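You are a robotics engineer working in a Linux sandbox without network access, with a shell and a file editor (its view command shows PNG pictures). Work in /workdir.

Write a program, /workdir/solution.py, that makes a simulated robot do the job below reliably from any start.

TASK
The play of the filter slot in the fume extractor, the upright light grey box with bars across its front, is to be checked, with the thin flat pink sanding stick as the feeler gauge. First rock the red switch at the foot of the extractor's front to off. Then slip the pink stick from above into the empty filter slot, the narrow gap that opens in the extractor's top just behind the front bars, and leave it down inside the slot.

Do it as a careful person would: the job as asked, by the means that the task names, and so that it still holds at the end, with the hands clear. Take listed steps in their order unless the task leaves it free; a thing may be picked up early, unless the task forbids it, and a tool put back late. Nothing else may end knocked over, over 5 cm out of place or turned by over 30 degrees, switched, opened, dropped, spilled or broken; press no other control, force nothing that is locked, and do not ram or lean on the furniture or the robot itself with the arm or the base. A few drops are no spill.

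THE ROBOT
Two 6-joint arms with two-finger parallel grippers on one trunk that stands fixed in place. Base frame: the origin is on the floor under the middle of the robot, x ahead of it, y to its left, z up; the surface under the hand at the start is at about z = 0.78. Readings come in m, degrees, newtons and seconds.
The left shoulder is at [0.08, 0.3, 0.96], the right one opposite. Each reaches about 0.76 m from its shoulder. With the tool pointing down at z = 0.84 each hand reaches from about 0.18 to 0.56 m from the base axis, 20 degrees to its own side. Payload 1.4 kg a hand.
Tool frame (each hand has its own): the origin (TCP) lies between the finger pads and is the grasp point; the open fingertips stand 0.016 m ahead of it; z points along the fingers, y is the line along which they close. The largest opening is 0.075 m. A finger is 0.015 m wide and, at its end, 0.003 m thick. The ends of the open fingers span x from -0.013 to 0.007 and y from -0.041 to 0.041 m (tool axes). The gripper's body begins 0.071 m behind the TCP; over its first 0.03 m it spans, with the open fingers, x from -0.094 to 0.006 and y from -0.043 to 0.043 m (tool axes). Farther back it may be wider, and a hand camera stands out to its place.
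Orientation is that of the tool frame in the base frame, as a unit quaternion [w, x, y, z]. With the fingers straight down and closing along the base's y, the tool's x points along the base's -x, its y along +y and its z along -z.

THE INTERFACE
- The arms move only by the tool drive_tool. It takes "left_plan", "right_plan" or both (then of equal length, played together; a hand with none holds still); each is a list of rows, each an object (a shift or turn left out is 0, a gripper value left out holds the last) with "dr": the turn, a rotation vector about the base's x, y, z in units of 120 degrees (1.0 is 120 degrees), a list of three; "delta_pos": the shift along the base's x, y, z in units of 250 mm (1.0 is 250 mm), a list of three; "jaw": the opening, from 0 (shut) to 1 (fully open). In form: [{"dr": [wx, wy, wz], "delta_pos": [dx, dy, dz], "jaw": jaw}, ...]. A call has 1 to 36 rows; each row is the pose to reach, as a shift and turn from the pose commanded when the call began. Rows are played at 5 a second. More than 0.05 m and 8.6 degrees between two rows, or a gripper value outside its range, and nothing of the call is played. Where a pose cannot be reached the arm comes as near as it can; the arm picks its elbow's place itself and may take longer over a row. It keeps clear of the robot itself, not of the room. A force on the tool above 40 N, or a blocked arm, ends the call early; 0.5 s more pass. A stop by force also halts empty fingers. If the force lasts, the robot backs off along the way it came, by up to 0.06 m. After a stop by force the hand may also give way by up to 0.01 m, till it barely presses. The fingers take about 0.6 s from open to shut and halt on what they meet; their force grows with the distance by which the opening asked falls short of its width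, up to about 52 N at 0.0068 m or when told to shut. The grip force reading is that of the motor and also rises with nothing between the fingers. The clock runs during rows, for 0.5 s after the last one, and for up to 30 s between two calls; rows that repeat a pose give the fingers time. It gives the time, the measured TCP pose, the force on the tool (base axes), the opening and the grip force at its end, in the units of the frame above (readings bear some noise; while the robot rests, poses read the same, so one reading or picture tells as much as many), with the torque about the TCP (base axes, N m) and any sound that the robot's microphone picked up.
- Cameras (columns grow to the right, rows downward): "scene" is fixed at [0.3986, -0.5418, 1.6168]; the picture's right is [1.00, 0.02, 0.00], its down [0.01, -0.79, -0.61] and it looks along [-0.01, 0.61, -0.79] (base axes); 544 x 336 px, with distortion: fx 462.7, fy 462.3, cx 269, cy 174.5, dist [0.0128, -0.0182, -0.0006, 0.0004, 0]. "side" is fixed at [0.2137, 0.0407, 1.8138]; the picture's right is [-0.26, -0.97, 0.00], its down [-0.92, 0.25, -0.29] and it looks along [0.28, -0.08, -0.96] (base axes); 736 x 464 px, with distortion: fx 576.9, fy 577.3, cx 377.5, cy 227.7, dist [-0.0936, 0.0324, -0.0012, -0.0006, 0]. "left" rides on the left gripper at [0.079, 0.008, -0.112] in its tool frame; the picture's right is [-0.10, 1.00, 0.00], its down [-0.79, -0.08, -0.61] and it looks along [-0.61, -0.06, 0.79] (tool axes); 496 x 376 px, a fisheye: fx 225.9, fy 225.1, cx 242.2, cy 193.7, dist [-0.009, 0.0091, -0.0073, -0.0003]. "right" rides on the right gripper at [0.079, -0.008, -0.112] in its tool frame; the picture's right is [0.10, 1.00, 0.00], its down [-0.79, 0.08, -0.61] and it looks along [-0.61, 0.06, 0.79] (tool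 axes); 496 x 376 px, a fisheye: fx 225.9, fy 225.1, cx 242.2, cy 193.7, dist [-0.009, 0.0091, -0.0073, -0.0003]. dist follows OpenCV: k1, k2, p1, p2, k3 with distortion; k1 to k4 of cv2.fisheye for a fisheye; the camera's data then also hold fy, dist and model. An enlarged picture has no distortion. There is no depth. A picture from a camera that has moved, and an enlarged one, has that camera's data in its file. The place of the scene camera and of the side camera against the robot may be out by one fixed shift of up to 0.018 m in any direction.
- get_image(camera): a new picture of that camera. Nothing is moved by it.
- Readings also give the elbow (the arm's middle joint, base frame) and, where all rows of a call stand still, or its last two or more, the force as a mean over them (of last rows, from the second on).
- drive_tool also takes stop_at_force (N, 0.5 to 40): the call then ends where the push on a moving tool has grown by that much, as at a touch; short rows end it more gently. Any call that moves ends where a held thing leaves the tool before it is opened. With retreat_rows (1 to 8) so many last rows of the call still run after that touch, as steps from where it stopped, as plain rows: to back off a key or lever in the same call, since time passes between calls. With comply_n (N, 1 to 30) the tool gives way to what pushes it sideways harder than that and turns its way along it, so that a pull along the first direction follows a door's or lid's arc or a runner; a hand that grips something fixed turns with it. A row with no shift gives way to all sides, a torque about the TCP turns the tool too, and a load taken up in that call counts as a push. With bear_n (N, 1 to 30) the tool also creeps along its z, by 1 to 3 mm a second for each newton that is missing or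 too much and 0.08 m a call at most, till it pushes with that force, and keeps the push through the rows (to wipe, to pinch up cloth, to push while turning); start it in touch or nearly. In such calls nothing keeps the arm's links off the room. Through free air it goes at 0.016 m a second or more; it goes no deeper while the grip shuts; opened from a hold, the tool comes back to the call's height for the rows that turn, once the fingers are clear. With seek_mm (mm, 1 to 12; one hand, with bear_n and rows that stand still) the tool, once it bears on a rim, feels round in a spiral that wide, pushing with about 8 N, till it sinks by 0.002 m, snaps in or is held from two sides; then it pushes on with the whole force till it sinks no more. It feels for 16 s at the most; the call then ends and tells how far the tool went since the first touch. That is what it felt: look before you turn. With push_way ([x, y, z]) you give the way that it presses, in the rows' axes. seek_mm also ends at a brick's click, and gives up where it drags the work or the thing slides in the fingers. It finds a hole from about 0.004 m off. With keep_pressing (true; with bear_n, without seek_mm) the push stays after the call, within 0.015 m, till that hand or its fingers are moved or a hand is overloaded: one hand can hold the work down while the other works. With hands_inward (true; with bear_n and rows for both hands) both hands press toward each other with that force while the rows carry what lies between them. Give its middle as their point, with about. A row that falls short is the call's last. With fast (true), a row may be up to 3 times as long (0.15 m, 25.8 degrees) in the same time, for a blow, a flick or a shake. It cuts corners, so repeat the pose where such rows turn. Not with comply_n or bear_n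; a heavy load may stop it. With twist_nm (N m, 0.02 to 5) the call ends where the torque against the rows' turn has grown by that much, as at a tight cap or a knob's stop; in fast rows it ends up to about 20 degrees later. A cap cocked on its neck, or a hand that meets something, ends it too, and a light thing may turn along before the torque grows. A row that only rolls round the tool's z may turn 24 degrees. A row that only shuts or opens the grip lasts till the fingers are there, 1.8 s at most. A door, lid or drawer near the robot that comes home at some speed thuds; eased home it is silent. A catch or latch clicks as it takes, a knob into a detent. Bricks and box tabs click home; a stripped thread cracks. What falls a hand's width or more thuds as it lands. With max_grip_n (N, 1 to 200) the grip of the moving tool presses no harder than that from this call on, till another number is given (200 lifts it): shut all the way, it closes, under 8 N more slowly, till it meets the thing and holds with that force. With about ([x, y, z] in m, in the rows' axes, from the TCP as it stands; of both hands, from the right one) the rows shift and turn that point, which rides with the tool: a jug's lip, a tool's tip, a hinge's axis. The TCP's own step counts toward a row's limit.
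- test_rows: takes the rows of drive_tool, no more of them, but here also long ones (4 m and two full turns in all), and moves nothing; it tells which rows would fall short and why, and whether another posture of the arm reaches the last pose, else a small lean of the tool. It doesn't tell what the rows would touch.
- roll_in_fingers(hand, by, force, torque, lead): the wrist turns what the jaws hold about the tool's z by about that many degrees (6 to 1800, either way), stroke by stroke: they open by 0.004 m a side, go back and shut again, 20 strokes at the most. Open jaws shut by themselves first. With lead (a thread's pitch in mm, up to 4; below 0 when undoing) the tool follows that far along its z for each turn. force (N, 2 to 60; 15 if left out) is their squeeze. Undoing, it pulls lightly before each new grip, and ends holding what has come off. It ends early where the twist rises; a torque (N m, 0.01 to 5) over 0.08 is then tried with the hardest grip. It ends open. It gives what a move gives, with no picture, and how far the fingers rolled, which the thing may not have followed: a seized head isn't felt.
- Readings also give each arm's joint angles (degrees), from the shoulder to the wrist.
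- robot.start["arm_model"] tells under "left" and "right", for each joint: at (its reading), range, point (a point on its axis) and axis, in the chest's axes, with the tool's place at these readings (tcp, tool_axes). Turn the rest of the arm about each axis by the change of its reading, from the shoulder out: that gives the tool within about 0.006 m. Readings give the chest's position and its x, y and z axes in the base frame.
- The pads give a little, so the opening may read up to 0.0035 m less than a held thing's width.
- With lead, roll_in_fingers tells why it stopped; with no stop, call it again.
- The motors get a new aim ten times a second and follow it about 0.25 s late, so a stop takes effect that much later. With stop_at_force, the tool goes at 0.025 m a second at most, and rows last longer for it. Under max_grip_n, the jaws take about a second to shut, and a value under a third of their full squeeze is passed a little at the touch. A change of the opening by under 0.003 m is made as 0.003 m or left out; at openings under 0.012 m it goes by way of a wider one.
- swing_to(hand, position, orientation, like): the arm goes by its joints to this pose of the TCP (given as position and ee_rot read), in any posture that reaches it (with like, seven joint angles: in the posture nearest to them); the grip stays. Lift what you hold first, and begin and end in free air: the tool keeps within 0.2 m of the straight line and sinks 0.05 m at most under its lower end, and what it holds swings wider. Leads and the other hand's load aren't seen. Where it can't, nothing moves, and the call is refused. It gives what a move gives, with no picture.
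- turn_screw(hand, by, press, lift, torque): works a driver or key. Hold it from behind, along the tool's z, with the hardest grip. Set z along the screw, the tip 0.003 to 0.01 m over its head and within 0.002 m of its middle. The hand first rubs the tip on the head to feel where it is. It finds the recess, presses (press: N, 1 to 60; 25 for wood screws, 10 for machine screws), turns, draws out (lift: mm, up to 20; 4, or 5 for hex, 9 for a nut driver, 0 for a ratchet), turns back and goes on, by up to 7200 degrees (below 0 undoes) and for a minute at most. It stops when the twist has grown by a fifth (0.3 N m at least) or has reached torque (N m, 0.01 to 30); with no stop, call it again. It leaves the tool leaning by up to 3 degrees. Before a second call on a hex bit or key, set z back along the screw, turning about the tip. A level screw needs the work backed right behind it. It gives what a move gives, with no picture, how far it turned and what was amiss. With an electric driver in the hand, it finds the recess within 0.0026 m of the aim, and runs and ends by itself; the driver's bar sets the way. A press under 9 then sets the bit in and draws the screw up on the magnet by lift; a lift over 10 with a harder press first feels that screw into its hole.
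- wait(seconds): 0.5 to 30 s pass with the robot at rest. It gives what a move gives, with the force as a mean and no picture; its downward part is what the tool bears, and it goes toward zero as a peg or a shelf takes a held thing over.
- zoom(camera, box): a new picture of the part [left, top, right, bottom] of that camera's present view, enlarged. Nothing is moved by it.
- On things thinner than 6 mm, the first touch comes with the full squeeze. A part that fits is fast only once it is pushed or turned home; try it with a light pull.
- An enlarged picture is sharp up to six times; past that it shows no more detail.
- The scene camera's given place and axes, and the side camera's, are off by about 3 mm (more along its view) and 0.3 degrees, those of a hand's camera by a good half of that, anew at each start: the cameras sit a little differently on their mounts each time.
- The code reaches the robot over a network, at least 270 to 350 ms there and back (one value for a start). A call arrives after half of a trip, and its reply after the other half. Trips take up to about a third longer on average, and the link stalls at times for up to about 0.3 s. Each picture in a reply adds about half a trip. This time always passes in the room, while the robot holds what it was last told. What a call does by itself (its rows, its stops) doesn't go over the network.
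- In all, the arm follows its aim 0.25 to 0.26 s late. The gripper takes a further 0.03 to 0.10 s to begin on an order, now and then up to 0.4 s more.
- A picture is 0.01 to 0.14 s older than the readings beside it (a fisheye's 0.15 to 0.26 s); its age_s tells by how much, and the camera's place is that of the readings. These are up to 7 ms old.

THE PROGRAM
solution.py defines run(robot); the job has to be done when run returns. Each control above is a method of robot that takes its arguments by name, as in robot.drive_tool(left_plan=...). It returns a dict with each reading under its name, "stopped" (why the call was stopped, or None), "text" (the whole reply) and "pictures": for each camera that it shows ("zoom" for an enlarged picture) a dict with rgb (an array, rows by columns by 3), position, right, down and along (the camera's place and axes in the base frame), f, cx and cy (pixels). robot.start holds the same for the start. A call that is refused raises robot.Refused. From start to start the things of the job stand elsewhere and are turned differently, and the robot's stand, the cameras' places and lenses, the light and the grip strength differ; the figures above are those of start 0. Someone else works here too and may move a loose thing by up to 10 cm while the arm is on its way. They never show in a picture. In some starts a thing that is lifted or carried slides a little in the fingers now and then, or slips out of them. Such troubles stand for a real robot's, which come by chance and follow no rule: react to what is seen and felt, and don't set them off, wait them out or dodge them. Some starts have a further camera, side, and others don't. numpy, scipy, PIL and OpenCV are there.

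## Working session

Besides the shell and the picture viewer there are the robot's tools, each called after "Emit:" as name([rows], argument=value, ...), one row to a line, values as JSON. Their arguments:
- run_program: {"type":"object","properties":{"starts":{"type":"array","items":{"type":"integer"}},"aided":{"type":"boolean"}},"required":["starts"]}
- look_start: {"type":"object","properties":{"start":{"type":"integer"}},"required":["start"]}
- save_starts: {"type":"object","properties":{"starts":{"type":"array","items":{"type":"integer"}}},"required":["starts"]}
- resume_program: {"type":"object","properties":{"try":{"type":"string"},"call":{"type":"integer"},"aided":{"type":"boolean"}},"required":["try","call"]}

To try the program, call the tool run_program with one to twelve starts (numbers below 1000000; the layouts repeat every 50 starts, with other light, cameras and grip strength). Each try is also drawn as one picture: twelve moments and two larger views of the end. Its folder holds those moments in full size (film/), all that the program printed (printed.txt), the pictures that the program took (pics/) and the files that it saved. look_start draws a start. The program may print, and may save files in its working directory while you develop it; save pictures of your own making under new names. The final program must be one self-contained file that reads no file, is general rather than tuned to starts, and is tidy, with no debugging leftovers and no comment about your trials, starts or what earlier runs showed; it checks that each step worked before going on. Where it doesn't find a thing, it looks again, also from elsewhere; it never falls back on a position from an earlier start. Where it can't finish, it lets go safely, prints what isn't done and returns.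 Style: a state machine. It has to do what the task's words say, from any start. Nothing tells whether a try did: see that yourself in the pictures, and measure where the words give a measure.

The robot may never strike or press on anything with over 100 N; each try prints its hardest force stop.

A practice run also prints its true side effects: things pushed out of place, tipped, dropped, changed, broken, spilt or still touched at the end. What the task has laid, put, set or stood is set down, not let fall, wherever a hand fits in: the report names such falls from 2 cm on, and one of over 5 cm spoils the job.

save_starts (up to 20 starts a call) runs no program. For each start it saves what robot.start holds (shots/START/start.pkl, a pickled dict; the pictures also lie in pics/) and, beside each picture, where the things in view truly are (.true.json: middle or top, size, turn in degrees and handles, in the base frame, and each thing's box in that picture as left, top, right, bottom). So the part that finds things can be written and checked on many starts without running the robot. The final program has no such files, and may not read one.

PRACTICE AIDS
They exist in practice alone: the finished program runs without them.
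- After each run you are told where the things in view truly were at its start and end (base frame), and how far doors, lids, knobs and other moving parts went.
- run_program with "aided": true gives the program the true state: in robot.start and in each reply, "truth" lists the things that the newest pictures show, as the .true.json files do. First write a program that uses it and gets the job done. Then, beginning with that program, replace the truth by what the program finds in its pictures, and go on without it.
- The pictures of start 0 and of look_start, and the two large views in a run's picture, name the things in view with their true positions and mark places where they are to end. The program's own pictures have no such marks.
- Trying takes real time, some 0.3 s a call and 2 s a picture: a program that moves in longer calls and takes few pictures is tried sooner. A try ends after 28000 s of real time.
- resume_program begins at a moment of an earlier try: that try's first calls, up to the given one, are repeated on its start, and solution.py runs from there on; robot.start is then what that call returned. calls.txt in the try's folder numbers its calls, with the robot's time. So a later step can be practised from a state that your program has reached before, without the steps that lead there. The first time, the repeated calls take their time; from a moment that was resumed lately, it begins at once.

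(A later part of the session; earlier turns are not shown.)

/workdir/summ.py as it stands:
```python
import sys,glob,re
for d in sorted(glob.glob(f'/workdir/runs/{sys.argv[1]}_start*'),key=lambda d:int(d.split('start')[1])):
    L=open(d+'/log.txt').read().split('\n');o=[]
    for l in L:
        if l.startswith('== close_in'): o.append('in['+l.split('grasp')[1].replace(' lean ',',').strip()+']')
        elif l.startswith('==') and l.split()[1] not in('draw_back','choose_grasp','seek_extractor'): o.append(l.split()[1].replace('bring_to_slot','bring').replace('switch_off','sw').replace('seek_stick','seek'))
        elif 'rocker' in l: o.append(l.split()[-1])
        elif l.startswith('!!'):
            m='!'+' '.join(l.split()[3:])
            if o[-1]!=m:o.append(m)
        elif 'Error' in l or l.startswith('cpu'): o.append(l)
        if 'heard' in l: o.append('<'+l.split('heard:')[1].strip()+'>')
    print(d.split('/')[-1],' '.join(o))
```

Emit:
run_program(starts=[0,2,3,4,6,7,8,10,11,12,13,16], aided=true)

```text
start 0: the program ran to its end; ended at 200 s after 128 calls; force stops 0; side effects: none; picture: runs/011_start0/film.png
truly, at the start (base frame, m): extractor switch middle [0.477, -0.213, 0.803], turned to 12.0 degrees (shut -12.0, open 12.0); sanding stick middle [0.49, 0.08, 0.783], turned -117.0 degrees; extractor filter slot top [0.496, -0.144, 0.824], turned -87.0 degrees; airbrush needle stop middle [0.595, 0.245, 0.939], turned to 0.0 degrees (shut 0.0, open 270.0); airbrush holder middle [0.627, 0.265, 0.852], turned -90.0 degrees; airbrush middle [0.641, 0.295, 0.908], turned -134.0 degrees; airbrush trigger middle [0.655, 0.304, 0.919], turned to -0.0 degrees (shut 0.0, open 22.0); fume extractor middle [0.524, -0.143,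 0.882], turned -87.0 degrees; extractor rotor middle [0.537, -0.142, 0.899], turned to 0.1 degrees (shut 0.0, open 360.0); fume extractor cord middle [0.576, -0.272, 0.807]; sanding stick middle [0.605, -0.324, 0.783], turned -90.0 degrees; toothpick with putty middle [0.699, 0.361, 0.783], turned 59.0 degrees; model stowage box middle [0.61, 0.55, 0.79], turned -80.0 degrees; sanding stick middle [0.635, -0.32, 0.783], turned -92.0 degrees; airbrush cup lid middle [0.68, 0.125, 0.785], turned -90.0 degrees; fume extractor plug middle [0.647, -0.211, 0.801], turned -83.0 degrees
truly, at the end (base frame, m): extractor switch middle [0.477, -0.213, 0.802], turned to -12.0 degrees (shut -12.0, open 12.0); sanding stick middle [0.493, -0.093, 0.895], turned -79.0 degrees; extractor filter slot top [0.496, -0.144, 0.824], turned -87.0 degrees; airbrush needle stop middle [0.595, 0.245, 0.939], turned to 0.0 degrees (shut 0.0, open 270.0); extractor rotor middle [0.537, -0.142, 0.899], turned to 0.1 degrees (shut 0.0, open 360.0); fume extractor middle [0.524, -0.143, 0.882], turned -87.0 degrees; fume extractor cord middle [0.576, -0.272, 0.807]; airbrush middle [0.641, 0.295, 0.908], turned -134.0 degrees; airbrush trigger middle [0.655, 0.304, 0.919], turned to -0.0 degrees (shut 0.0, open 22.0); sanding stick middle [0.605, -0.324, 0.783], turned -90.0 degrees; airbrush holder middle [0.627, 0.265, 0.852], turned -90.0 degrees; sanding stick middle [0.635, -0.32, 0.783], turned -92.0 degrees; model stowage box middle [0.61, 0.55, 0.79], turned -80.0 degrees; pressure knob middle [0.695, -0.28, 0.916], turned to 150.0 degrees (shut 0.0, open 300.0)
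truly, parts that move: extractor switch turns from -12 (shut) to 12 (open) degrees: 12 at the start, -12 to 12 on the way, -12 at the end; airbrush needle stop turns from 0 (shut) to 270 (open) degrees: 0 at the start, 0 to 0 on the way, 0 at the end; airbrush trigger turns from 0 (shut) to 22 (open) degrees: -0 at the start, -0 to -0 on the way, -0 at the end; extractor rotor turns from 0 (shut) to 360 (open) degrees: 0.1 at the start, 0.1 to 0.1 on the way, 0.1 at the end; pressure knob turns from 0 (shut) to 300 (open) degrees: 150 at the start, 150 to 150 on the way, 150 at the end; tank drain lever turns from 0 (shut) to 90 (open) degrees: 0 at the start, 0 to 0 on the way, 0 at the end; compressor switch turns from -12 (shut) to 12 (open) degrees: 12 at the start, 12 to 12 on the way, 12 at the end

start 2: the program ran to its end; ended at 206 s after 127 calls; force stops 0; side effects: none; picture: runs/011_start2/film.png
truly, at the start (base frame, m): extractor switch middle [0.427, -0.163, 0.803], turned to 12.0 degrees (shut -12.0, open 12.0); sanding stick middle [0.439, 0.143, 0.783], turned -104.0 degrees; extractor filter slot top [0.446, -0.094, 0.824], turned -87.0 degrees; fume extractor cord middle [0.526, -0.222, 0.807]; sanding stick middle [0.555, -0.274, 0.783], turned -90.0 degrees; airbrush holder middle [0.577, 0.315, 0.852], turned -90.0 degrees; airbrush middle [0.591, 0.345, 0.908], turned -134.0 degrees; airbrush trigger middle [0.605, 0.354, 0.919], turned to -0.0 degrees (shut 0.0, open 22.0); sanding stick middle [0.585, -0.27, 0.783], turned -92.0 degrees; fume extractor middle [0.474, -0.093, 0.882], turned -87.0 degrees; extractor rotor middle [0.487, -0.092, 0.899], turned to 0.1 degrees (shut 0.0, open 360.0); fume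 extractor plug middle [0.597, -0.161, 0.801], turned -83.0 degrees; pressure knob middle [0.645, -0.23, 0.916], turned to 150.0 degrees (shut 0.0, open 300.0); airbrush cup lid middle [0.63, 0.175, 0.785], turned -90.0 degrees; toothpick with putty middle [0.649, 0.411, 0.783], turned 59.0 degrees; tank drain lever middle [0.698, -0.308, 0.864], turned to 0.0 degrees (shut 0.0, open 90.0)
truly, at the end (base frame, m): extractor switch middle [0.427, -0.163, 0.802], turned to -12.0 degrees (shut -12.0, open 12.0); sanding stick middle [0.447, -0.056, 0.895], turned -87.0 degrees; extractor filter slot top [0.446, -0.094, 0.824], turned -87.0 degrees; airbrush needle stop middle [0.545, 0.295, 0.939], turned to 0.0 degrees (shut 0.0, open 270.0); fume extractor cord middle [0.526, -0.222, 0.807]; airbrush middle [0.591, 0.345, 0.908], turned -134.0 degrees; airbrush trigger middle [0.605, 0.354, 0.919], turned to -0.0 degrees (shut 0.0, open 22.0); extractor rotor middle [0.487, -0.092, 0.899], turned to 0.1 degrees (shut 0.0, open 360.0); fume extractor middle [0.474, -0.093, 0.882], turned -87.0 degrees; sanding stick middle [0.555, -0.274, 0.783], turned -90.0 degrees; airbrush holder middle [0.577, 0.315, 0.852], turned -90.0 degrees; sanding stick middle [0.585, -0.27, 0.783], turned -92.0 degrees; pressure knob middle [0.645, -0.23, 0.916], turned to 150.0 degrees (shut 0.0, open 300.0); fume extractor plug middle [0.597, -0.161, 0.801], turned -83.0 degrees; model stowage box middle [0.56, 0.6, 0.79], turned -80.0 degrees
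truly, parts that move: extractor switch turns from -12 (shut) to 12 (open) degrees: 12 at the start, -12 to 12 on the way, -12 at the end; airbrush trigger turns from 0 (shut) to 22 (open) degrees: -0 at the start, -0 to -0 on the way, -0 at the end; extractor rotor turns from 0 (shut) to 360 (open) degrees: 0.1 at the start, 0.1 to 0.1 on the way, 0.1 at the end; pressure knob turns from 0 (shut) to 300 (open) degrees: 150 at the start, 150 to 150 on the way, 150 at the end; tank drain lever turns from 0 (shut) to 90 (open) degrees: 0 at the start, 0 to 0 on the way, 0 at the end; compressor switch turns from -12 (shut) to 12 (open) degrees: 12 at the start, 12 to 12 on the way, 12 at the end; airbrush needle stop turns from 0 (shut) to 270 (open) degrees: 0 at the start, 0 to 0 on the way, 0 at the end

start 3: the program ran to its end; ended at 213 s after 131 calls; force stops 0; side effects: none; picture: runs/011_start3/film.png
truly, at the start (base frame, m): extractor switch middle [0.527, -0.163, 0.803], turned to 12.0 degrees (shut -12.0, open 12.0); sanding stick middle [0.548, 0.188, 0.783], turned 131.0 degrees; extractor filter slot top [0.546, -0.094, 0.824], turned -87.0 degrees; airbrush needle stop middle [0.645, 0.295, 0.939], turned to 0.0 degrees (shut 0.0, open 270.0); fume extractor cord middle [0.626, -0.222, 0.807]; fume extractor middle [0.574, -0.093, 0.882], turned -87.0 degrees; sanding stick middle [0.655, -0.274, 0.783], turned -90.0 degrees; extractor rotor middle [0.587, -0.092, 0.899], turned to 0.1 degrees (shut 0.0, open 360.0); airbrush holder middle [0.677, 0.315, 0.852], turned -90.0 degrees; sanding stick middle [0.685, -0.27, 0.783], turned -92.0 degrees; airbrush middle [0.691, 0.345, 0.908], turned -134.0 degrees; fume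 extractor plug middle [0.697, -0.161, 0.801], turned -83.0 degrees; pressure knob middle [0.745, -0.23, 0.916], turned to 150.0 degrees (shut 0.0, open 300.0); braided air hose middle [0.675, 0.074, 0.799]; airbrush cup lid middle [0.73, 0.175, 0.785], turned -90.0 degrees; small bent armour plate middle [0.774, 0.391, 0.785], turned 59.0 degrees
truly, at the end (base frame, m): extractor switch middle [0.527, -0.163, 0.802], turned to -12.0 degrees (shut -12.0, open 12.0); sanding stick middle [0.549, -0.057, 0.895], turned 90.0 degrees; extractor filter slot top [0.546, -0.094, 0.824], turned -87.0 degrees; airbrush needle stop middle [0.645, 0.295, 0.939], turned to 0.0 degrees (shut 0.0, open 270.0); extractor rotor middle [0.587, -0.092, 0.899], turned to 0.0 degrees (shut 0.0, open 360.0); fume extractor cord middle [0.626, -0.222, 0.807]; fume extractor middle [0.574, -0.093, 0.882], turned -87.0 degrees
truly, parts that move: extractor switch turns from -12 (shut) to 12 (open) degrees: 12 at the start, -12 to 12 on the way, -12 at the end; airbrush needle stop turns from 0 (shut) to 270 (open) degrees: 0 at the start, 0 to 0 on the way, 0 at the end; extractor rotor turns from 0 (shut) to 360 (open) degrees: 0.1 at the start, 0 to 0.1 on the way, 0 at the end; pressure knob turns from 0 (shut) to 300 (open) degrees: 150 at the start, 150 to 150 on the way, 150 at the end; tank drain lever turns from 0 (shut) to 90 (open) degrees: 0 at the start, 0 to 0 on the way, 0 at the end; compressor switch turns from -12 (shut) to 12 (open) degrees: 12 at the start, 12 to 12 on the way, 12 at the end; airbrush trigger turns from 0 (shut) to 22 (open) degrees: -0 at the start, -0 to -0 on the way, -0 at the end

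start 4: the program ran to its end; ended at 194 s after 131 calls; force stops 0; side effects: none; picture: runs/011_start4/film.png
truly, at the start (base frame, m): extractor switch middle [0.477, -0.213, 0.803], turned to 12.0 degrees (shut -12.0, open 12.0); sanding stick middle [0.443, 0.122, 0.783], turned -161.0 degrees; extractor filter slot top [0.496, -0.144, 0.824], turned -87.0 degrees; airbrush needle stop middle [0.595, 0.245, 0.939], turned to 0.0 degrees (shut 0.0, open 270.0); airbrush holder middle [0.627, 0.265, 0.852], turned -90.0 degrees; airbrush middle [0.641, 0.295, 0.908], turned -134.0 degrees; airbrush trigger middle [0.655, 0.304, 0.919], turned to -0.0 degrees (shut 0.0, open 22.0); fume extractor middle [0.524, -0.143, 0.882], turned -87.0 degrees; extractor rotor middle [0.537, -0.142, 0.899], turned to 0.1 degrees (shut 0.0, open 360.0); fume extractor cord middle [0.576, -0.272, 0.807]; sanding stick middle [0.605, -0.324, 0.783], turned -90.0 degrees; toothpick with putty middle [0.699, 0.361, 0.783], turned 59.0 degrees; model stowage box middle [0.61, 0.55, 0.79], turned -80.0 degrees; sanding stick middle [0.635, -0.32, 0.783], turned -92.0 degrees; airbrush cup lid middle [0.68, 0.125, 0.785], turned -90.0 degrees; fume extractor plug middle [0.647, -0.211, 0.801], turned -83.0 degrees
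truly, at the end (base frame, m): extractor switch middle [0.477, -0.213, 0.802], turned to -12.0 degrees (shut -12.0, open 12.0); sanding stick middle [0.5, -0.097, 0.895], turned -14.0 degrees; extractor filter slot top [0.496, -0.144, 0.824], turned -87.0 degrees; extractor rotor middle [0.537, -0.142, 0.899], turned to 0.1 degrees (shut 0.0, open 360.0); airbrush needle stop middle [0.595, 0.245, 0.939], turned to 0.0 degrees (shut 0.0, open 270.0); fume extractor middle [0.524, -0.143, 0.882], turned -87.0 degrees; fume extractor cord middle [0.576, -0.272, 0.807]; sanding stick middle [0.605, -0.324, 0.783], turned -90.0 degrees; airbrush middle [0.641, 0.295, 0.908], turned -134.0 degrees; airbrush trigger middle [0.655, 0.304, 0.919], turned to -0.0 degrees (shut 0.0, open 22.0); sanding stick middle [0.635, -0.32, 0.783], turned -92.0 degrees; airbrush holder middle [0.627, 0.265, 0.852], turned -90.0 degrees; pressure knob middle [0.695, -0.28, 0.916], turned to 150.0 degrees (shut 0.0, open 300.0)
truly, parts that move: extractor switch turns from -12 (shut) to 12 (open) degrees: 12 at the start, -12 to 12 on the way, -12 at the end; airbrush needle stop turns from 0 (shut) to 270 (open) degrees: 0 at the start, 0 to 0 on the way, 0 at the end; airbrush trigger turns from 0 (shut) to 22 (open) degrees: -0 at the start, -0 to -0 on the way, -0 at the end; extractor rotor turns from 0 (shut) to 360 (open) degrees: 0.1 at the start, 0.1 to 0.1 on the way, 0.1 at the end; pressure knob turns from 0 (shut) to 300 (open) degrees: 150 at the start, 150 to 150 on the way, 150 at the end; tank drain lever turns from 0 (shut) to 90 (open) degrees: 0 at the start, 0 to 0 on the way, 0 at the end; compressor switch turns from -12 (shut) to 12 (open) degrees: 12 at the start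, 12 to 12 on the way, 12 at the end

start 6: the program ran to its end; ended at 145 s after 99 calls; force stops 0; side effects: none; picture: runs/011_start6/film.png
truly, at the start (base frame, m): extractor switch middle [0.527, -0.114, 0.803], turned to 12.0 degrees (shut -12.0, open 12.0); sanding stick middle [0.56, 0.264, 0.783], turned 62.0 degrees; extractor filter slot top [0.546, -0.045, 0.824], turned -87.0 degrees; airbrush needle stop middle [0.645, 0.345, 0.939], turned to 0.0 degrees (shut 0.0, open 270.0); fume extractor cord middle [0.626, -0.172, 0.807]; sanding stick middle [0.655, -0.224, 0.783], turned -90.0 degrees; airbrush holder middle [0.677, 0.365, 0.852], turned -90.0 degrees; fume extractor middle [0.574, -0.043, 0.882], turned -87.0 degrees; sanding stick middle [0.685, -0.22, 0.783], turned -92.0 degrees; airbrush middle [0.691, 0.395, 0.908], turned -134.0 degrees; extractor rotor middle [0.587, -0.043, 0.899], turned to 0.1 degrees (shut 0.0, open 360.0); airbrush trigger middle [0.705, 0.404, 0.919], turned to -0.0 degrees (shut 0.0, open 22.0); braided air hose middle [0.675, 0.124, 0.799]; airbrush cup lid middle [0.73, 0.225, 0.785], turned -90.0 degrees; fume extractor plug middle [0.697, -0.111, 0.801], turned -83.0 degrees; pressure knob middle [0.745, -0.18, 0.916], turned to 150.0 degrees (shut 0.0, open 300.0)
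truly, at the end (base frame, m): extractor switch middle [0.527, -0.114, 0.802], turned to -12.0 degrees (shut -12.0, open 12.0); sanding stick middle [0.543, -0.007, 0.895], turned 2.0 degrees; extractor filter slot top [0.546, -0.045, 0.824], turned -87.0 degrees; airbrush needle stop middle [0.645, 0.345, 0.939], turned to 0.0 degrees (shut 0.0, open 270.0)
truly, parts that move: extractor switch turns from -12 (shut) to 12 (open) degrees: 12 at the start, -12 to 12 on the way, -12 at the end; airbrush needle stop turns from 0 (shut) to 270 (open) degrees: 0 at the start, 0 to 0 on the way, 0 at the end; extractor rotor turns from 0 (shut) to 360 (open) degrees: 0.1 at the start, 0 to 0.1 on the way, 0 at the end; airbrush trigger turns from 0 (shut) to 22 (open) degrees: -0 at the start, -0 to -0 on the way, -0 at the end; pressure knob turns from 0 (shut) to 300 (open) degrees: 150 at the start, 150 to 150 on the way, 150 at the end; tank drain lever turns from 0 (shut) to 90 (open) degrees: 0 at the start, 0 to 0 on the way, 0 at the end; compressor switch turns from -12 (shut) to 12 (open) degrees: 12 at the start, 12 to 12 on the way, 12 at the end

start 7: the program ran to its end; ended at 150 s after 103 calls; force stops 0; side effects: none; picture: runs/011_start7/film.png
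truly, at the start (base frame, m): extractor switch middle [0.427, -0.113, 0.803], turned to 12.0 degrees (shut -12.0, open 12.0); sanding stick middle [0.392, 0.229, 0.783], turned -87.0 degrees; extractor filter slot top [0.446, -0.044, 0.824], turned -87.0 degrees; fume extractor cord middle [0.526, -0.172, 0.807]; sanding stick middle [0.555, -0.224, 0.783], turned -90.0 degrees; airbrush holder middle [0.577, 0.365, 0.852], turned -90.0 degrees; sanding stick middle [0.585, -0.22, 0.783], turned -92.0 degrees; airbrush middle [0.591, 0.395, 0.908], turned -134.0 degrees; airbrush cup lid middle [0.63, 0.225, 0.785], turned -90.0 degrees; braided air hose middle [0.575, 0.124, 0.799]; fume extractor middle [0.474, -0.043, 0.882], turned -87.0 degrees; extractor rotor middle [0.487, -0.042, 0.899], turned to 0.1 degrees (shut 0.0, open 360.0); pressure knob middle [0.645, -0.18, 0.916], turned to 150.0 degrees (shut 0.0, open 300.0); fume extractor plug middle [0.597, -0.111, 0.801], turned -83.0 degrees; spring cover plate middle [0.682, 0.221, 0.844], turned -90.0 degrees; tank drain lever middle [0.698, -0.258, 0.864], turned to 0.0 degrees (shut 0.0, open 90.0)
truly, at the end (base frame, m): extractor switch middle [0.427, -0.113, 0.802], turned to -12.0 degrees (shut -12.0, open 12.0); sanding stick middle [0.448, -0.008, 0.895], turned 3.0 degrees; extractor filter slot top [0.446, -0.044, 0.824], turned -87.0 degrees; airbrush needle stop middle [0.545, 0.345, 0.939], turned to 0.0 degrees (shut 0.0, open 270.0); airbrush middle [0.591, 0.395, 0.908], turned -134.0 degrees; airbrush trigger middle [0.605, 0.404, 0.919], turned to -0.0 degrees (shut 0.0, open 22.0); airbrush holder middle [0.577, 0.365, 0.852], turned -90.0 degrees; fume extractor cord middle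 [0.526, -0.172, 0.807]; sanding stick middle [0.555, -0.224, 0.783], turned -90.0 degrees; extractor rotor middle [0.487, -0.042, 0.899], turned to 0.0 degrees (shut 0.0, open 360.0); fume extractor middle [0.474, -0.043, 0.882], turned -87.0 degrees; sanding stick middle [0.585, -0.22, 0.783], turned -92.0 degrees; pressure knob middle [0.645, -0.18, 0.916], turned to 150.0 degrees (shut 0.0, open 300.0); braided air hose middle [0.575, 0.124, 0.799]; airbrush cup lid middle [0.63, 0.225, 0.785], turned -90.0 degrees; toothpick with putty middle [0.649, 0.461, 0.783], turned 59.0 degrees
truly, parts that move: extractor switch turns from -12 (shut) to 12 (open) degrees: 12 at the start, -12 to 12 on the way, -12 at the end; extractor rotor turns from 0 (shut) to 360 (open) degrees: 0.1 at the start, 0 to 0.1 on the way, 0 at the end; pressure knob turns from 0 (shut) to 300 (open) degrees: 150 at the start, 150 to 150 on the way, 150 at the end; tank drain lever turns from 0 (shut) to 90 (open) degrees: 0 at the start, 0 to 0 on the way, 0 at the end; compressor switch turns from -12 (shut) to 12 (open) degrees: 12 at the start, 12 to 12 on the way, 12 at the end; airbrush needle stop turns from 0 (shut) to 270 (open) degrees: 0 at the start, 0 to 0 on the way, 0 at the end; airbrush trigger turns from 0 (shut) to 22 (open) degrees: -0 at the start, -0 to -0 on the way, -0 at the end

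start 8: the program ran to its end; ended at 745 s after 355 calls; force stops 0; side effects: sanding stick is still touched; picture: runs/011_start8/film.png
truly, at the start (base frame, m): extractor switch middle [0.527, -0.163, 0.803], turned to 12.0 degrees (shut -12.0, open 12.0); sanding stick middle [0.485, 0.066, 0.783], turned 71.0 degrees; extractor filter slot top [0.546, -0.094, 0.824], turned -87.0 degrees; airbrush needle stop middle [0.645, 0.295, 0.939], turned to 0.0 degrees (shut 0.0, open 270.0); fume extractor cord middle [0.626, -0.222, 0.807]; fume extractor middle [0.574, -0.093, 0.882], turned -87.0 degrees; sanding stick middle [0.655, -0.274, 0.783], turned -90.0 degrees; extractor rotor middle [0.587, -0.092, 0.899], turned to 0.1 degrees (shut 0.0, open 360.0); airbrush holder middle [0.677, 0.315, 0.852], turned -90.0 degrees; airbrush middle [0.691, 0.345, 0.908], turned -134.0 degrees; sanding stick middle [0.685, -0.27, 0.783], turned -92.0 degrees; airbrush trigger middle [0.705, 0.354, 0.919], turned to -0.0 degrees (shut 0.0, open 22.0); fume extractor plug middle [0.697, -0.161, 0.801], turned -83.0 degrees; pressure knob middle [0.745, -0.23, 0.916], turned to 150.0 degrees (shut 0.0, open 300.0); braided air hose middle [0.675, 0.074, 0.799]; airbrush cup lid middle [0.73, 0.175, 0.785], turned -90.0 degrees
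truly, at the end (base frame, m): extractor switch middle [0.527, -0.163, 0.802], turned to -12.0 degrees (shut -12.0, open 12.0); sanding stick middle [0.205, 0.35, 0.951], turned 4.0 degrees; extractor filter slot top [0.546, -0.094, 0.824], turned -87.0 degrees; airbrush needle stop middle [0.645, 0.295, 0.939], turned to 0.0 degrees (shut 0.0, open 270.0); extractor rotor middle [0.587, -0.092, 0.899], turned to 0.1 degrees (shut 0.0, open 360.0); fume extractor cord middle [0.626, -0.222, 0.807]; fume extractor middle [0.574, -0.093, 0.882], turned -87.0 degrees
truly, parts that move: extractor switch turns from -12 (shut) to 12 (open) degrees: 12 at the start, -12 to 12 on the way, -12 at the end; airbrush needle stop turns from 0 (shut) to 270 (open) degrees: 0 at the start, 0 to 0 on the way, 0 at the end; extractor rotor turns from 0 (shut) to 360 (open) degrees: 0.1 at the start, 0.1 to 0.1 on the way, 0.1 at the end; airbrush trigger turns from 0 (shut) to 22 (open) degrees: -0 at the start, -0 to -0 on the way, -0 at the end; pressure knob turns from 0 (shut) to 300 (open) degrees: 150 at the start, 150 to 150 on the way, 150 at the end; tank drain lever turns from 0 (shut) to 90 (open) degrees: 0 at the start, 0 to 0 on the way, 0 at the end; compressor switch turns from -12 (shut) to 12 (open) degrees: 12 at the start, 12 to 12 on the way, 12 at the end
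Setback in take: the fingers hold the stick badly.
Setback in take: the hand did not get down to the bench.
Setback in take: the hand did not get down to the bench.
Setback in take: the hand did not get down to the bench.
Setback in seek_stick: the pink stick was not found.
Setback in seek_stick: the pink stick was not found.
Setback in seek_stick: the pink stick was not found.
Setback in seek_stick: the pink stick was not found.
Setback in seek_stick: the pink stick was not found.
Setback in seek_stick: the pink stick was not found.
Setback in seek_stick: the pink stick was not found.
Not done: the pink stick is not seen in the filter slot.

start 10: the program ran to its end; ended at 193 s after 124 calls; force stops 0; side effects: none; picture: runs/011_start10/film.png
truly, at the start (base frame, m): extractor switch middle [0.427, -0.113, 0.803], turned to 12.0 degrees (shut -12.0, open 12.0); sanding stick middle [0.422, 0.139, 0.783], turned 29.0 degrees; extractor filter slot top [0.446, -0.044, 0.824], turned -87.0 degrees; fume extractor cord middle [0.526, -0.172, 0.807]; airbrush holder middle [0.577, 0.365, 0.852], turned -90.0 degrees; sanding stick middle [0.555, -0.224, 0.783], turned -90.0 degrees; airbrush middle [0.591, 0.395, 0.908], turned -134.0 degrees; sanding stick middle [0.585, -0.22, 0.783], turned -92.0 degrees; airbrush trigger middle [0.605, 0.404, 0.919], turned to -0.0 degrees (shut 0.0, open 22.0); airbrush cup lid middle [0.63, 0.225, 0.785], turned -90.0 degrees; braided air hose middle [0.575, 0.124, 0.799]; fume extractor middle [0.474, -0.043, 0.882], turned -87.0 degrees; extractor rotor middle [0.487, -0.042, 0.899], turned to 0.1 degrees (shut 0.0, open 360.0); pressure knob middle [0.645, -0.18, 0.916], turned to 150.0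 degrees (shut 0.0, open 300.0); spring cover plate middle [0.682, 0.221, 0.844], turned -90.0 degrees; tank drain lever middle [0.698, -0.258, 0.864], turned to 0.0 degrees (shut 0.0, open 90.0)
truly, at the end (base frame, m): extractor switch middle [0.427, -0.113, 0.802], turned to -12.0 degrees (shut -12.0, open 12.0); sanding stick middle [0.441, -0.004, 0.895], turned 2.0 degrees; extractor filter slot top [0.446, -0.044, 0.824], turned -87.0 degrees; airbrush needle stop middle [0.545, 0.345, 0.939], turned to 0.0 degrees (shut 0.0, open 270.0); airbrush middle [0.591, 0.395, 0.908], turned -134.0 degrees; fume extractor cord middle [0.526, -0.172, 0.807]; airbrush holder middle [0.577, 0.365, 0.852], turned -90.0 degrees; sanding stick middle [0.555, -0.224, 0.783], turned -90.0 degrees; extractor rotor middle [0.487, -0.042, 0.899], turned to 0.1 degrees (shut 0.0, open 360.0); fume extractor middle [0.474, -0.043, 0.882], turned -87.0 degrees; sanding stick middle [0.585, -0.22, 0.783], turned -92.0 degrees; pressure knob middle [0.645, -0.18, 0.916], turned to 150.0 degrees (shut 0.0, open 300.0); braided air hose middle [0.575, 0.124, 0.799]
truly, parts that move: extractor switch turns from -12 (shut) to 12 (open) degrees: 12 at the start, -12 to 12 on the way, -12 at the end; airbrush trigger turns from 0 (shut) to 22 (open) degrees: -0 at the start, -0 to -0 on the way, -0 at the end; extractor rotor turns from 0 (shut) to 360 (open) degrees: 0.1 at the start, 0.1 to 0.1 on the way, 0.1 at the end; pressure knob turns from 0 (shut) to 300 (open) degrees: 150 at the start, 150 to 150 on the way, 150 at the end; tank drain lever turns from 0 (shut) to 90 (open) degrees: 0 at the start, 0 to 0 on the way, 0 at the end; compressor switch turns from -12 (shut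) to 12 (open) degrees: 12 at the start, 12 to 12 on the way, 12 at the end; airbrush needle stop turns from 0 (shut) to 270 (open) degrees: 0 at the start, 0 to 0 on the way, 0 at the end
Setback in take: the fingers hold the stick badly.

start 11: the program ran to its end; ended at 194 s after 127 calls; force stops 0; side effects: none; picture: runs/011_start11/film.png
truly, at the start (base frame, m): extractor switch middle [0.427, -0.163, 0.803], turned to 12.0 degrees (shut -12.0, open 12.0); sanding stick middle [0.445, 0.172, 0.783], turned -39.0 degrees; extractor filter slot top [0.446, -0.094, 0.824], turned -87.0 degrees; airbrush needle stop middle [0.545, 0.295, 0.939], turned to 0.0 degrees (shut 0.0, open 270.0); fume extractor cord middle [0.526, -0.222, 0.807]; sanding stick middle [0.555, -0.274, 0.783], turned -90.0 degrees; airbrush holder middle [0.577, 0.315, 0.852], turned -90.0 degrees; airbrush middle [0.591, 0.345, 0.908], turned -134.0 degrees; sanding stick middle [0.585, -0.27, 0.783], turned -92.0 degrees; fume extractor middle [0.474, -0.093, 0.882], turned -87.0 degrees; extractor rotor middle [0.487, -0.092, 0.899], turned to 0.1 degrees (shut 0.0, open 360.0); fume extractor plug middle [0.597, -0.161, 0.801], turned -83.0 degrees; pressure knob middle [0.645, -0.23, 0.916], turned to 150.0 degrees (shut 0.0, open 300.0); airbrush cup lid middle [0.63, 0.175, 0.785], turned -90.0 degrees; braided air hose middle [0.575, 0.074, 0.799]; tank drain lever middle [0.698, -0.308, 0.864], turned to 0.0 degrees (shut 0.0, open 90.0)
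truly, at the end (base frame, m): extractor switch middle [0.427, -0.163, 0.802], turned to -12.0 degrees (shut -12.0, open 12.0); sanding stick middle [0.446, -0.055, 0.895], turned -90.0 degrees; extractor filter slot top [0.446, -0.094, 0.824], turned -87.0 degrees; airbrush needle stop middle [0.545, 0.295, 0.939], turned to 0.0 degrees (shut 0.0, open 270.0); fume extractor cord middle [0.526, -0.222, 0.807]; airbrush middle [0.591, 0.345, 0.908], turned -134.0 degrees; airbrush trigger middle [0.605, 0.354, 0.919], turned to -0.0 degrees (shut 0.0, open 22.0); extractor rotor middle [0.487, -0.092, 0.899], turned to 0.0 degrees (shut 0.0, open 360.0); fume extractor middle [0.474, -0.093, 0.882], turned -87.0 degrees; sanding stick middle [0.555, -0.274, 0.783], turned -90.0 degrees; airbrush holder middle [0.577, 0.315, 0.852], turned -90.0 degrees; sanding stick middle [0.585, -0.27, 0.783], turned -92.0 degrees; pressure knob middle [0.645, -0.23, 0.916], turned to 150.0 degrees (shut 0.0, open 300.0); fume extractor plug middle [0.597, -0.161, 0.801], turned -83.0 degrees; model stowage box middle [0.56, 0.6, 0.79], turned -80.0 degrees; toothpick with putty middle [0.649, 0.411, 0.783], turned 59.0 degrees
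truly, parts that move: extractor switch turns from -12 (shut) to 12 (open) degrees: 12 at the start, -12 to 12 on the way, -12 at the end; airbrush needle stop turns from 0 (shut) to 270 (open) degrees: 0 at the start, 0 to 0 on the way, 0 at the end; extractor rotor turns from 0 (shut) to 360 (open) degrees: 0.1 at the start, 0 to 0.1 on the way, 0 at the end; pressure knob turns from 0 (shut) to 300 (open) degrees: 150 at the start, 150 to 150 on the way, 150 at the end; tank drain lever turns from 0 (shut) to 90 (open) degrees: 0 at the start, 0 to 0 on the way, 0 at the end; compressor switch turns from -12 (shut) to 12 (open) degrees: 12 at the start, 12 to 12 on the way, 12 at the end; airbrush trigger turns from 0 (shut) to 22 (open) degrees: -0 at the start, -0 to -0 on the way, -0 at the end

start 12: the program ran to its end; ended at 635 s after 323 calls; force stops 0; side effects: sanding stick on the floor; sanding stick was dropped, not set down; picture: runs/011_start12/film.png
truly, at the start (base frame, m): extractor switch middle [0.477, -0.163, 0.803], turned to 12.0 degrees (shut -12.0, open 12.0); sanding stick middle [0.442, 0.145, 0.783], turned -124.0 degrees; extractor filter slot top [0.496, -0.094, 0.824], turned -87.0 degrees; airbrush needle stop middle [0.595, 0.295, 0.939], turned to 0.0 degrees (shut 0.0, open 270.0); fume extractor cord middle [0.576, -0.222, 0.807]; sanding stick middle [0.605, -0.274, 0.783], turned -90.0 degrees; airbrush holder middle [0.627, 0.315, 0.852], turned -90.0 degrees; fume extractor middle [0.524, -0.093, 0.882], turned -87.0 degrees; extractor rotor middle [0.537, -0.092, 0.899], turned to 0.1 degrees (shut 0.0, open 360.0); airbrush middle [0.641, 0.345, 0.908], turned -134.0 degrees; sanding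 stick middle [0.635, -0.27, 0.783], turned -92.0 degrees; pressure knob middle [0.695, -0.23, 0.916], turned to 150.0 degrees (shut 0.0, open 300.0); airbrush cup lid middle [0.68, 0.175, 0.785], turned -90.0 degrees; braided air hose middle [0.625, 0.074, 0.799]; tank drain lever middle [0.748, -0.308, 0.864], turned to 0.0 degrees (shut 0.0, open 90.0); spring cover plate middle [0.732, 0.171, 0.844], turned -90.0 degrees
truly, at the end (base frame, m): extractor switch middle [0.477, -0.163, 0.802], turned to -12.0 degrees (shut -12.0, open 12.0); sanding stick middle [0.196, 0.363, 0.003], turned 0.0 degrees; extractor filter slot top [0.496, -0.094, 0.824], turned -87.0 degrees; airbrush needle stop middle [0.595, 0.295, 0.939], turned to 0.0 degrees (shut 0.0, open 270.0); fume extractor cord middle [0.576, -0.222, 0.807]; airbrush middle [0.641, 0.345, 0.908], turned -134.0 degrees; extractor rotor middle [0.537, -0.092, 0.899], turned to 0.1 degrees (shut 0.0, open 360.0); fume extractor middle [0.524, -0.093, 0.882], turned -87.0 degrees; airbrush holder middle [0.627, 0.315, 0.852], turned -90.0 degrees; sanding stick middle [0.605, -0.274, 0.783], turned -90.0 degrees; sanding stick middle [0.635, -0.27, 0.783], turned -92.0 degrees
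truly, parts that move: extractor switch turns from -12 (shut) to 12 (open) degrees: 12 at the start, -12 to 12 on the way, -12 at the end; airbrush needle stop turns from 0 (shut) to 270 (open) degrees: 0 at the start, 0 to 0 on the way, 0 at the end; extractor rotor turns from 0 (shut) to 360 (open) degrees: 0.1 at the start, 0.1 to 0.1 on the way, 0.1 at the end; pressure knob turns from 0 (shut) to 300 (open) degrees: 150 at the start, 150 to 150 on the way, 150 at the end; tank drain lever turns from 0 (shut) to 90 (open) degrees: 0 at the start, 0 to 0 on the way, 0 at the end; compressor switch turns from -12 (shut) to 12 (open) degrees: 12 at the start, 12 to 12 on the way, 12 at the end; airbrush trigger turns from 0 (shut) to 22 (open) degrees: -0 at the start, -0 to -0 on the way, -0 at the end
Setback in take: the hand did not get down to the bench.
Setback in take: the hand did not get down to the bench.
Setback in take: the hand did not get down to the bench.
Setback in take: the hand did not get down to the bench.
Setback in take: the hand did not get down to the bench.
Setback in take: the fingers hold the stick badly.
Setback in take: the fingers hold the stick badly.
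Setback in take: the hand did not get down to the bench.
Setback in close_in: the stick is not where it was.
Setback in seek_stick: the pink stick was not found.
Setback in seek_stick: the pink stick was not found.
Not done: the pink stick is not seen in the filter slot.

start 13: the program ran to its end; ended at 528 s after 333 calls; force stops 0; side effects: none; picture: runs/011_start13/film.png
truly, at the start (base frame, m): extractor switch middle [0.527, -0.113, 0.803], turned to 12.0 degrees (shut -12.0, open 12.0); sanding stick middle [0.473, 0.108, 0.783], turned -10.0 degrees; extractor filter slot top [0.546, -0.044, 0.824], turned -87.0 degrees; airbrush needle stop middle [0.645, 0.345, 0.939], turned to 0.0 degrees (shut 0.0, open 270.0); fume extractor cord middle [0.626, -0.172, 0.807]; sanding stick middle [0.655, -0.224, 0.783], turned -90.0 degrees; airbrush holder middle [0.677, 0.365, 0.852], turned -90.0 degrees; sanding stick middle [0.685, -0.22, 0.783], turned -92.0 degrees; fume extractor middle [0.574, -0.043, 0.882], turned -87.0 degrees; extractor rotor middle [0.587, -0.042, 0.899], turned to 0.1 degrees (shut 0.0, open 360.0); airbrush middle [0.691, 0.395, 0.908], turned -134.0 degrees; airbrush trigger middle [0.705, 0.404, 0.919], turned to -0.0 degrees (shut 0.0, open 22.0); braided air hose middle [0.675, 0.124, 0.799]; airbrush cup lid middle [0.73, 0.225, 0.785], turned -90.0 degrees; fume extractor plug middle [0.697, -0.111, 0.801], turned -83.0 degrees; pressure knob middle [0.745, -0.18, 0.916], turned to 150.0 degrees (shut 0.0, open 300.0)
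truly, at the end (base frame, m): extractor switch middle [0.527, -0.113, 0.802], turned to -12.0 degrees (shut -12.0, open 12.0); sanding stick middle [0.49, 0.152, 0.783], turned -88.0 degrees; extractor filter slot top [0.546, -0.044, 0.824], turned -87.0 degrees; airbrush needle stop middle [0.645, 0.345, 0.939], turned to 0.0 degrees (shut 0.0, open 270.0); airbrush middle [0.691, 0.395, 0.908], turned -134.0 degrees; airbrush trigger middle [0.705, 0.404, 0.919], turned to -0.0 degrees (shut 0.0, open 22.0); airbrush holder middle [0.677, 0.365, 0.852], turned -90.0 degrees
truly, parts that move: extractor switch turns from -12 (shut) to 12 (open) degrees: 12 at the start, -12 to 12 on the way, -12 at the end; airbrush needle stop turns from 0 (shut) to 270 (open) degrees: 0 at the start, 0 to 0 on the way, 0 at the end; extractor rotor turns from 0 (shut) to 360 (open) degrees: 0.1 at the start, 0 to 0.1 on the way, 0 at the end; airbrush trigger turns from 0 (shut) to 22 (open) degrees: -0 at the start, -0 to -0 on the way, -0 at the end; pressure knob turns from 0 (shut) to 300 (open) degrees: 150 at the start, 150 to 150 on the way, 150 at the end; tank drain lever turns from 0 (shut) to 90 (open) degrees: 0 at the start, 0 to 0 on the way, 0 at the end; compressor switch turns from -12 (shut) to 12 (open) degrees: 12 at the start, 12 to 12 on the way, 12 at the end
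Setback in take: the fingers hold the stick badly.
Setback in take: the fingers hold the stick badly.
Setback in take: the fingers hold the stick badly.
Setback in take: the fingers hold the stick badly.
Setback in take: the fingers hold the stick badly.
Setback in take: the fingers hold the stick badly.
Setback in take: the fingers hold the stick badly.
Setback in take: the fingers hold the stick badly.
Setback in take: the fingers hold the stick badly.
Setback in take: the fingers hold the stick badly.
Setback in take: the fingers hold the stick badly.
Not done: the pink stick is not seen in the filter slot.

start 16: the program ran to its end; ended at 186 s after 123 calls; force stops 0; side effects: none; picture: runs/011_start16/film.png
truly, at the start (base frame, m): extractor switch middle [0.527, -0.163, 0.803], turned to 12.0 degrees (shut -12.0, open 12.0); sanding stick middle [0.475, -0.019, 0.783], turned -78.0 degrees; extractor filter slot top [0.546, -0.094, 0.824], turned -87.0 degrees; fume extractor cord middle [0.626, -0.222, 0.807]; airbrush needle stop middle [0.645, 0.295, 0.939], turned to 0.0 degrees (shut 0.0, open 270.0); fume extractor middle [0.574, -0.093, 0.882], turned -87.0 degrees; sanding stick middle [0.655, -0.274, 0.783], turned -90.0 degrees; extractor rotor middle [0.587, -0.092, 0.899], turned to 0.1 degrees (shut 0.0, open 360.0); airbrush holder middle [0.677, 0.315, 0.852], turned -90.0 degrees; sanding stick middle [0.685, -0.27, 0.783], turned -92.0 degrees; airbrush middle [0.691, 0.345, 0.908], turned -134.0 degrees; airbrush trigger middle [0.705, 0.354, 0.919], turned to -0.0 degrees (shut 0.0, open 22.0); fume extractor plug middle [0.697, -0.161, 0.801], turned -83.0 degrees; pressure knob middle [0.745, -0.23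, 0.916], turned to 150.0 degrees (shut 0.0, open 300.0); braided air hose middle [0.675, 0.074, 0.799]; airbrush cup lid middle [0.73, 0.175, 0.785], turned -90.0 degrees
truly, at the end (base frame, m): extractor switch middle [0.527, -0.163, 0.802], turned to -12.0 degrees (shut -12.0, open 12.0); sanding stick middle [0.549, -0.047, 0.895], turned -85.0 degrees; extractor filter slot top [0.546, -0.094, 0.824], turned -87.0 degrees; airbrush needle stop middle [0.645, 0.295, 0.939], turned to 0.0 degrees (shut 0.0, open 270.0); extractor rotor middle [0.587, -0.092, 0.899], turned to 0.1 degrees (shut 0.0, open 360.0); fume extractor cord middle [0.626, -0.222, 0.807]; fume extractor middle [0.574, -0.093, 0.882], turned -87.0 degrees; airbrush middle [0.691, 0.345, 0.908], turned -134.0 degrees; airbrush trigger middle [0.705, 0.354, 0.919], turned to -0.0 degrees (shut 0.0, open 22.0)
truly, parts that move: extractor switch turns from -12 (shut) to 12 (open) degrees: 12 at the start, -12 to 12 on the way, -12 at the end; airbrush needle stop turns from 0 (shut) to 270 (open) degrees: 0 at the start, 0 to 0 on the way, 0 at the end; extractor rotor turns from 0 (shut) to 360 (open) degrees: 0.1 at the start, 0.1 to 0.1 on the way, 0.1 at the end; airbrush trigger turns from 0 (shut) to 22 (open) degrees: -0 at the start, -0 to -0 on the way, -0 at the end; pressure knob turns from 0 (shut) to 300 (open) degrees: 150 at the start, 150 to 150 on the way, 150 at the end; tank drain lever turns from 0 (shut) to 90 (open) degrees: 0 at the start, 0 to 0 on the way, 0 at the end; compressor switch turns from -12 (shut) to 12 (open) degrees: 12 at the start, 12 to 12 on the way, 12 at the end
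```

```bash
cd /workdir && python3 summ.py 011 | cut -c1-260; awk '/^== close_in/{n++} n>=1 && n<=3' runs/011_start8/log.txt | sed 's/stopped in row.*/STOP/; s/ foot \[.*\] ax.*\]//' | grep -v '^  look' | cut -c1-130 | head -75
```

```text
011_start0 sw 12 <click> -9 seek in[0,0 shift] take lay_handy in[-58,15 direct] take bring lower let_go check -9 finish cpu 19
011_start2 sw 11 <click> -8 seek in[0,0 shift] take lay_handy in[-58,15 direct] take bring lower let_go check -8 finish cpu 21
011_start3 sw 11 <click> -9 seek in[0,-40 shift] take lay_handy in[-58,15 direct] take bring lower let_go check -8 finish cpu 19
011_start4 sw 12 <click> -9 seek in[0,-15 shift] take lay_handy in[-58,15 direct] take bring lower let_go check -9 finish cpu 18
011_start6 sw 11 <click> -8 seek in[-58,15 direct] take bring lower let_go check -5 finish cpu 16
011_start7 sw 12 <click> -9 seek in[-58,15 direct] take bring lower let_go check -8 finish cpu 15
011_start8 sw 11 <click> -8 seek in[-58,15 direct] take !the fingers hold the stick badly recover lay_handy in[-58,15 direct] take !the hand did not get down to the bench recover check seek in[-58,15 direct] take !the hand did not get down to the bench recover
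011_start10 sw 11 <click> -9 seek in[-58,15 direct] take !the fingers hold the stick badly recover lay_handy in[-58,15 direct] take bring lower let_go check -7 finish cpu 20
011_start11 sw 11 <click> -8 seek in[0,-30 shift] take lay_handy in[-58,15 direct] take bring lower let_go check -8 finish cpu 18
011_start12 sw 11 <click> -8 seek in[-58,15 direct] take !the hand did not get down to the bench recover check seek in[-58,15 direct] take !the hand did not get down to the bench recover check seek in[-58,15 direct] take !the hand did not get down to the bench
011_start13 sw 11 <click> -8 seek in[0,-40 shift] take lay_handy in[-58,15 direct] take !the fingers hold the stick badly recover lay_handy in[-58,15 direct] take !the fingers hold the stick badly recover lay_handy in[-58,15 direct] take !the fingers hold the 
011_start16 sw 11 <click> -9 seek in[58,-40 shift] take lay_handy in[-58,15 direct] take bring lower let_go check -10 finish cpu 18
== close_in stick [-88.1 166.1   3. ] -112 grasp -58 lean 15 direct
  56s l n18 tip [-65.1 218.6  86.9] F [ 2.9 -0.7  0.4] w 41.4 g 0  
    fix [ 12.8  -7.9 -12.2] [ 1.8  1.7 -2.5]
  60s l n4 tip [-63.1 216.3  37.7] F [ 6.  -1.6  0.4] w 41.4 g 0  
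  61s l n2 tip [-62.1 217.8  40.9] F [ 3.5 -1.4 -1.8] w 41.4 g 0  
  62s l n2 tip [-58.4 217.7  49. ] F [ 2.7 -0.8 -0.8] w 41.4 g 0  
  64s l n3 tip [-55.8 216.3  33.6] F [0.3 0.  1.8] w 41.4 g 0  
  66s l n2 tip [-63.8 217.1  14.6] F [-6.4  1.8  1.2] w 41.4 g 0  
  67s l n2 tip [-59.9 216.1  18.3] F [-5.5  0.9  0.3] w 41.4 g 0  
== take stick [-83.3 161.8   3. ] -112
  69s l n2 tip [-59.3 216.1  17. ] F [1.3 0.8 1.2] w 41.4 g 0  
  70s l n2 tip [-63.7 216.2  10.9] F [-9.4  1.9 -0.4] w 41.4 g 0  
  71s l n2 tip [-60.5 215.9  15.1] F [ 4.7 -0.5 -0.1] w 41.4 g 0  
  73s l n8 tip [-61.8 215.6  13.2] F [-3.6  0.9 -1.2] w 41.4 g 0  STOP
  74s l n7 tip [-60.4 215.4  13.3] F [ 2.4 -0.4  0.1] w 41.4 g 0  STOP
  76s l n7 tip [-60.7 215.9  13.7] F [ 2.7 -0.6  0.8] w 41.4 g 0  STOP
  77s l n7 tip [-61.3 215.9  14.4] F [-2.4  0.6 -0.4] w 41.4 g 0  STOP
  79s l n7 tip [-59.2 215.1   9.2] F [ 4.4 -1.  -0.4] w 41.4 g 0  STOP
  80s l n6 tip [-61.6 216.2   9.5] F [-3.   0.2  0.3] w 41.4 g 0  STOP
  82s l n4 tip [-60.6 215.8   1.7] F [-2.2  0.1  1.1] w 17.9 g 55  
  84s l n6 tip [-64.7 216.2  28.3] F [ 1.1 -0.7 -2.2] w 17.9 g 54 
    load tip [-58.9  -2.4   3.2] lean 15.4 side 0.6 centre [-85.4 161.   24.9] ax [-22.2 -52.8  -0.1]
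!! setback take the fingers hold the stick badly
== recover 
== lay_handy 
  87s l n4 tip [-66.  255.8  48.6] F [ 5.9 -0.3 -0.6] w 17.9 g 56 
  88s l n3 tip [-62.8 257.5  31.4] F [ 2.3 -1.   0.8] w 17.9 g 55 
  90s l n2 tip [-67.3 258.2  20.8] F [-8.3 -0.2  2. ] w 17.9 g 55 
  91s l n8 tip [-69.3 257.7  15.6] F [ 0.3 -0.8 -0.8] w 17.9 g 55 STOP
  92s l n6 tip [-70.2 257.5  15.5] F [-2.5  0.   0.1] w 17.9 g 55 STOP
  94s l n6 tip [-67.5 257.4  14.6] F [ 3.  -0.5  0.2] w 17.9 g 55 STOP
  96s l n6 tip [-65.3 256.7   3.5] F [ 0.3 -1.1  2.8] w 17.9 g 55 
  98s l n4 tip [-65.5 256.5   6.1] F [0.  0.2 0.6] w 41.9 g 0  
  100s l n5 tip [-72.  257.9  51.3] F [-1.   0.1 -2.2] w 41.9 g 0  
== choose_grasp stick [-80. 200.   3.] -105
== close_in stick [-80. 200.   3.] -105 grasp -58 lean 15 direct
  102s l n5 tip [-61.6 255.8  91.4] F [1.4 0.2 0.4] w 41.9 g 0  
  105s l n4 tip [-59.3 256.1  51.4] F [-0.8  0.4  1.8] w 41.9 g 0  
  106s l n2 tip [-62.9 256.3  44.4] F [-1.9  1.3  0.4] w 41.9 g 0  
  108s l n3 tip [-63.1 254.5  20.6] F [-1.9  0.9  1.2] w 41.9 g 0  
== take stick [-78.6 198.1   3. ] -105
  110s l n2 tip [-64.1 254.   14.4] F [-1.4  0.7  1.8] w 41.9 g 0  
  112s l n7 tip [-63.  254.8   8.6] F [0.1 0.5 0.2] w 41.9 g 0  STOP
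  114s l n6 tip [-63.1 254.7   8.6] F [ 0.2 -0.5  0.3] w 41.9 g 0  STOP
  116s l n6 tip [-64.2 254.1   9.1] F [1.1 0.7 0.3] w 41.9 g 0  STOP
  118s l n6 tip [-63.3 254.1   9.1] F [-0.4  0.3  0.1] w 41.9 g 0  STOP
  120s l n6 tip [-59.2 253.3   8. ] F [3.2 1.7 5.8] w 42.0 g 1  
  122s l n6 tip [-59.5 253.7   6.6] F [ 1.2  3.8 12.4] w 42.0 g 1  
!! setback touch_down the hand did not get down to the bench
!! setback take the hand did not get down to the bench
== recover 
  124s l n7 tip [-80.4 254.5  18.4] F [ 4.6 -0.6 -1.4] w 41.9 g 0  
== check 
  129s l n21 tip [-308.   468.9  227.3] F [1.3 0.4 1.1] w 0.0 g 42  
  132s r n8 tip [-263.5 -140.8  258. ] F [-0.5 -1.5 -3. ] w 0.0 g 42  
    fix [ 0.5  1.1 -1.2] [ 0.7 -3.4  0.2]
  136s r n8 tip [-310.9 -250.8  227.6] F [-0.4  1.1  0.5] w 0.0 g 42  
  138s l n8 tip [-260.9  351.9  261.8] F [1.2 0.8 1.3] w 0.0 g 43  
    fix [ 22.6   5.4 -16. ] [ 0.8  2.5 -2. ]
  142s l n7 tip [-308.2  469.5  222.5] F [ 2.4 -0.9  2.8] w 0.0 g 42  
    slotted False
== seek_stick 
  145s l n10 tip [-268.3  305.   215.3] F [-1.6  2.5 -2.5] w 0.0 g 43  
    fix [21.1  4.6 -5.5] [ 2.6  2.3 -2. ]
== choose_grasp stick [-75.7 198.2   3. ] 76
== close_in stick [-75.7 198.2   3. ] -104 grasp -58 lean 15 direct
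  152s l n21 tip [-60.5 252.2  86. ] F [-6.6 -0.5 -0.8] w 41.7 g 0  
  156s l n4 tip [-54.1 270.1  49.1] F [ 1.3 -0.5  0.6] w 41.7 g 0  
  157s l n2 tip [-55.8 271.   46.5] F [ 0.1 -0.1  2.3] w 41.7 g 0  
  159s l n3 tip [-57.8 271.   19.4] F [-1.7 -0.1  1.7] w 41.7 g 0  
== take stick [-70.1 213.9   3. ] -103
  161s l n2 tip [-57.4 269.8  13.6] F [-1.5  0.1  0.8] w 41.7 g 0  
  162s l n7 tip [-58.6 268.9  10.8] F [ 5.   0.1 -1. ] w 41.7 g 0  STOP
  164s l n6 tip [-57.5 269.6   9.6] F [3.3 0.4 0.8] w 41.7 g 0  STOP
  165s l n6 tip [-60.  269.    9.9] F [-1.2  0.1  0. ] w 41.7 g 0  STOP
```

```bash
cd /workdir && for s in 8 10 12 13; do echo $s; grep -h -B1 -A1 'load tip' runs/011_start$s/log.txt | grep -B2 'badly' | grep -v '^!!\|^--' | cut -c1-110 | head -6; done
```

```text
8
  look 12 l [181, 0, 277, 210] TRUE [-81.6 163.5  29. ] yaw 67.0 tilt 1 foot 26
    load tip [-58.9  -2.4   3.2] lean 15.4 side 0.6 centre [-85.4 161.   24.9] ax [-22.2 -52.8  -0.1]
10
  look 12 l [184, 0, 280, 210] TRUE [-45.2 188.6  33. ] yaw 26.0 tilt 1 foot 29
    load tip [-59.6  -1.    2.2] lean 17.2 side 0.5 centre [-44.7 189.8  27.9] ax [51.5 25.1 -1.3]
12
  look 52 l [182, 0, 282, 211] TRUE [-68.3 244.9   3. ] yaw -128.0 tilt 0 foot 0
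    load tip [-59.5   0.4   3.1] lean 15.9 side -0.4 centre [-70.1 244.7   0.3] ax [34.3 45.9  0.2]
  look 57 l [187, 0, 282, 215] TRUE [-104.5  240.8    3. ] yaw -121.0 tilt 0 foot 0
    load tip [-56.4   0.5   3. ] lean 16.4 side 0.8 centre [-107.2  237.7    0.8] ax [29.5 49.1  0.1]
13
  look 17 l [178, 0, 279, 211] TRUE [-61.4 204.5  12. ] yaw -87.0 tilt 1 foot 8
    load tip [-59.5  -1.2   2.8] lean 16.2 side -1.1 centre [-72.9 203.9   7.2] ax [  3.6 -57.2  -1. ]
  look 22 l [179, 0, 279, 212] TRUE [-68.6 199.9  32. ] yaw -91.0 tilt 0 foot 29
    load tip [-58.   -1.2   3. ] lean 16.3 side -0.9 centre [-79.7 199.2  26. ] ax [  0.3 -57.3  -0.1]
  look 27 l [178, 0, 279, 210] TRUE [-65.5 201.7  13. ] yaw -90.0 tilt 2 foot 8
    load tip [-59.4  -1.2   3.1] lean 16.3 side -1.1 centre [-77.3 200.9   8.1] ax [  1.1 -57.3  -1.5]
```

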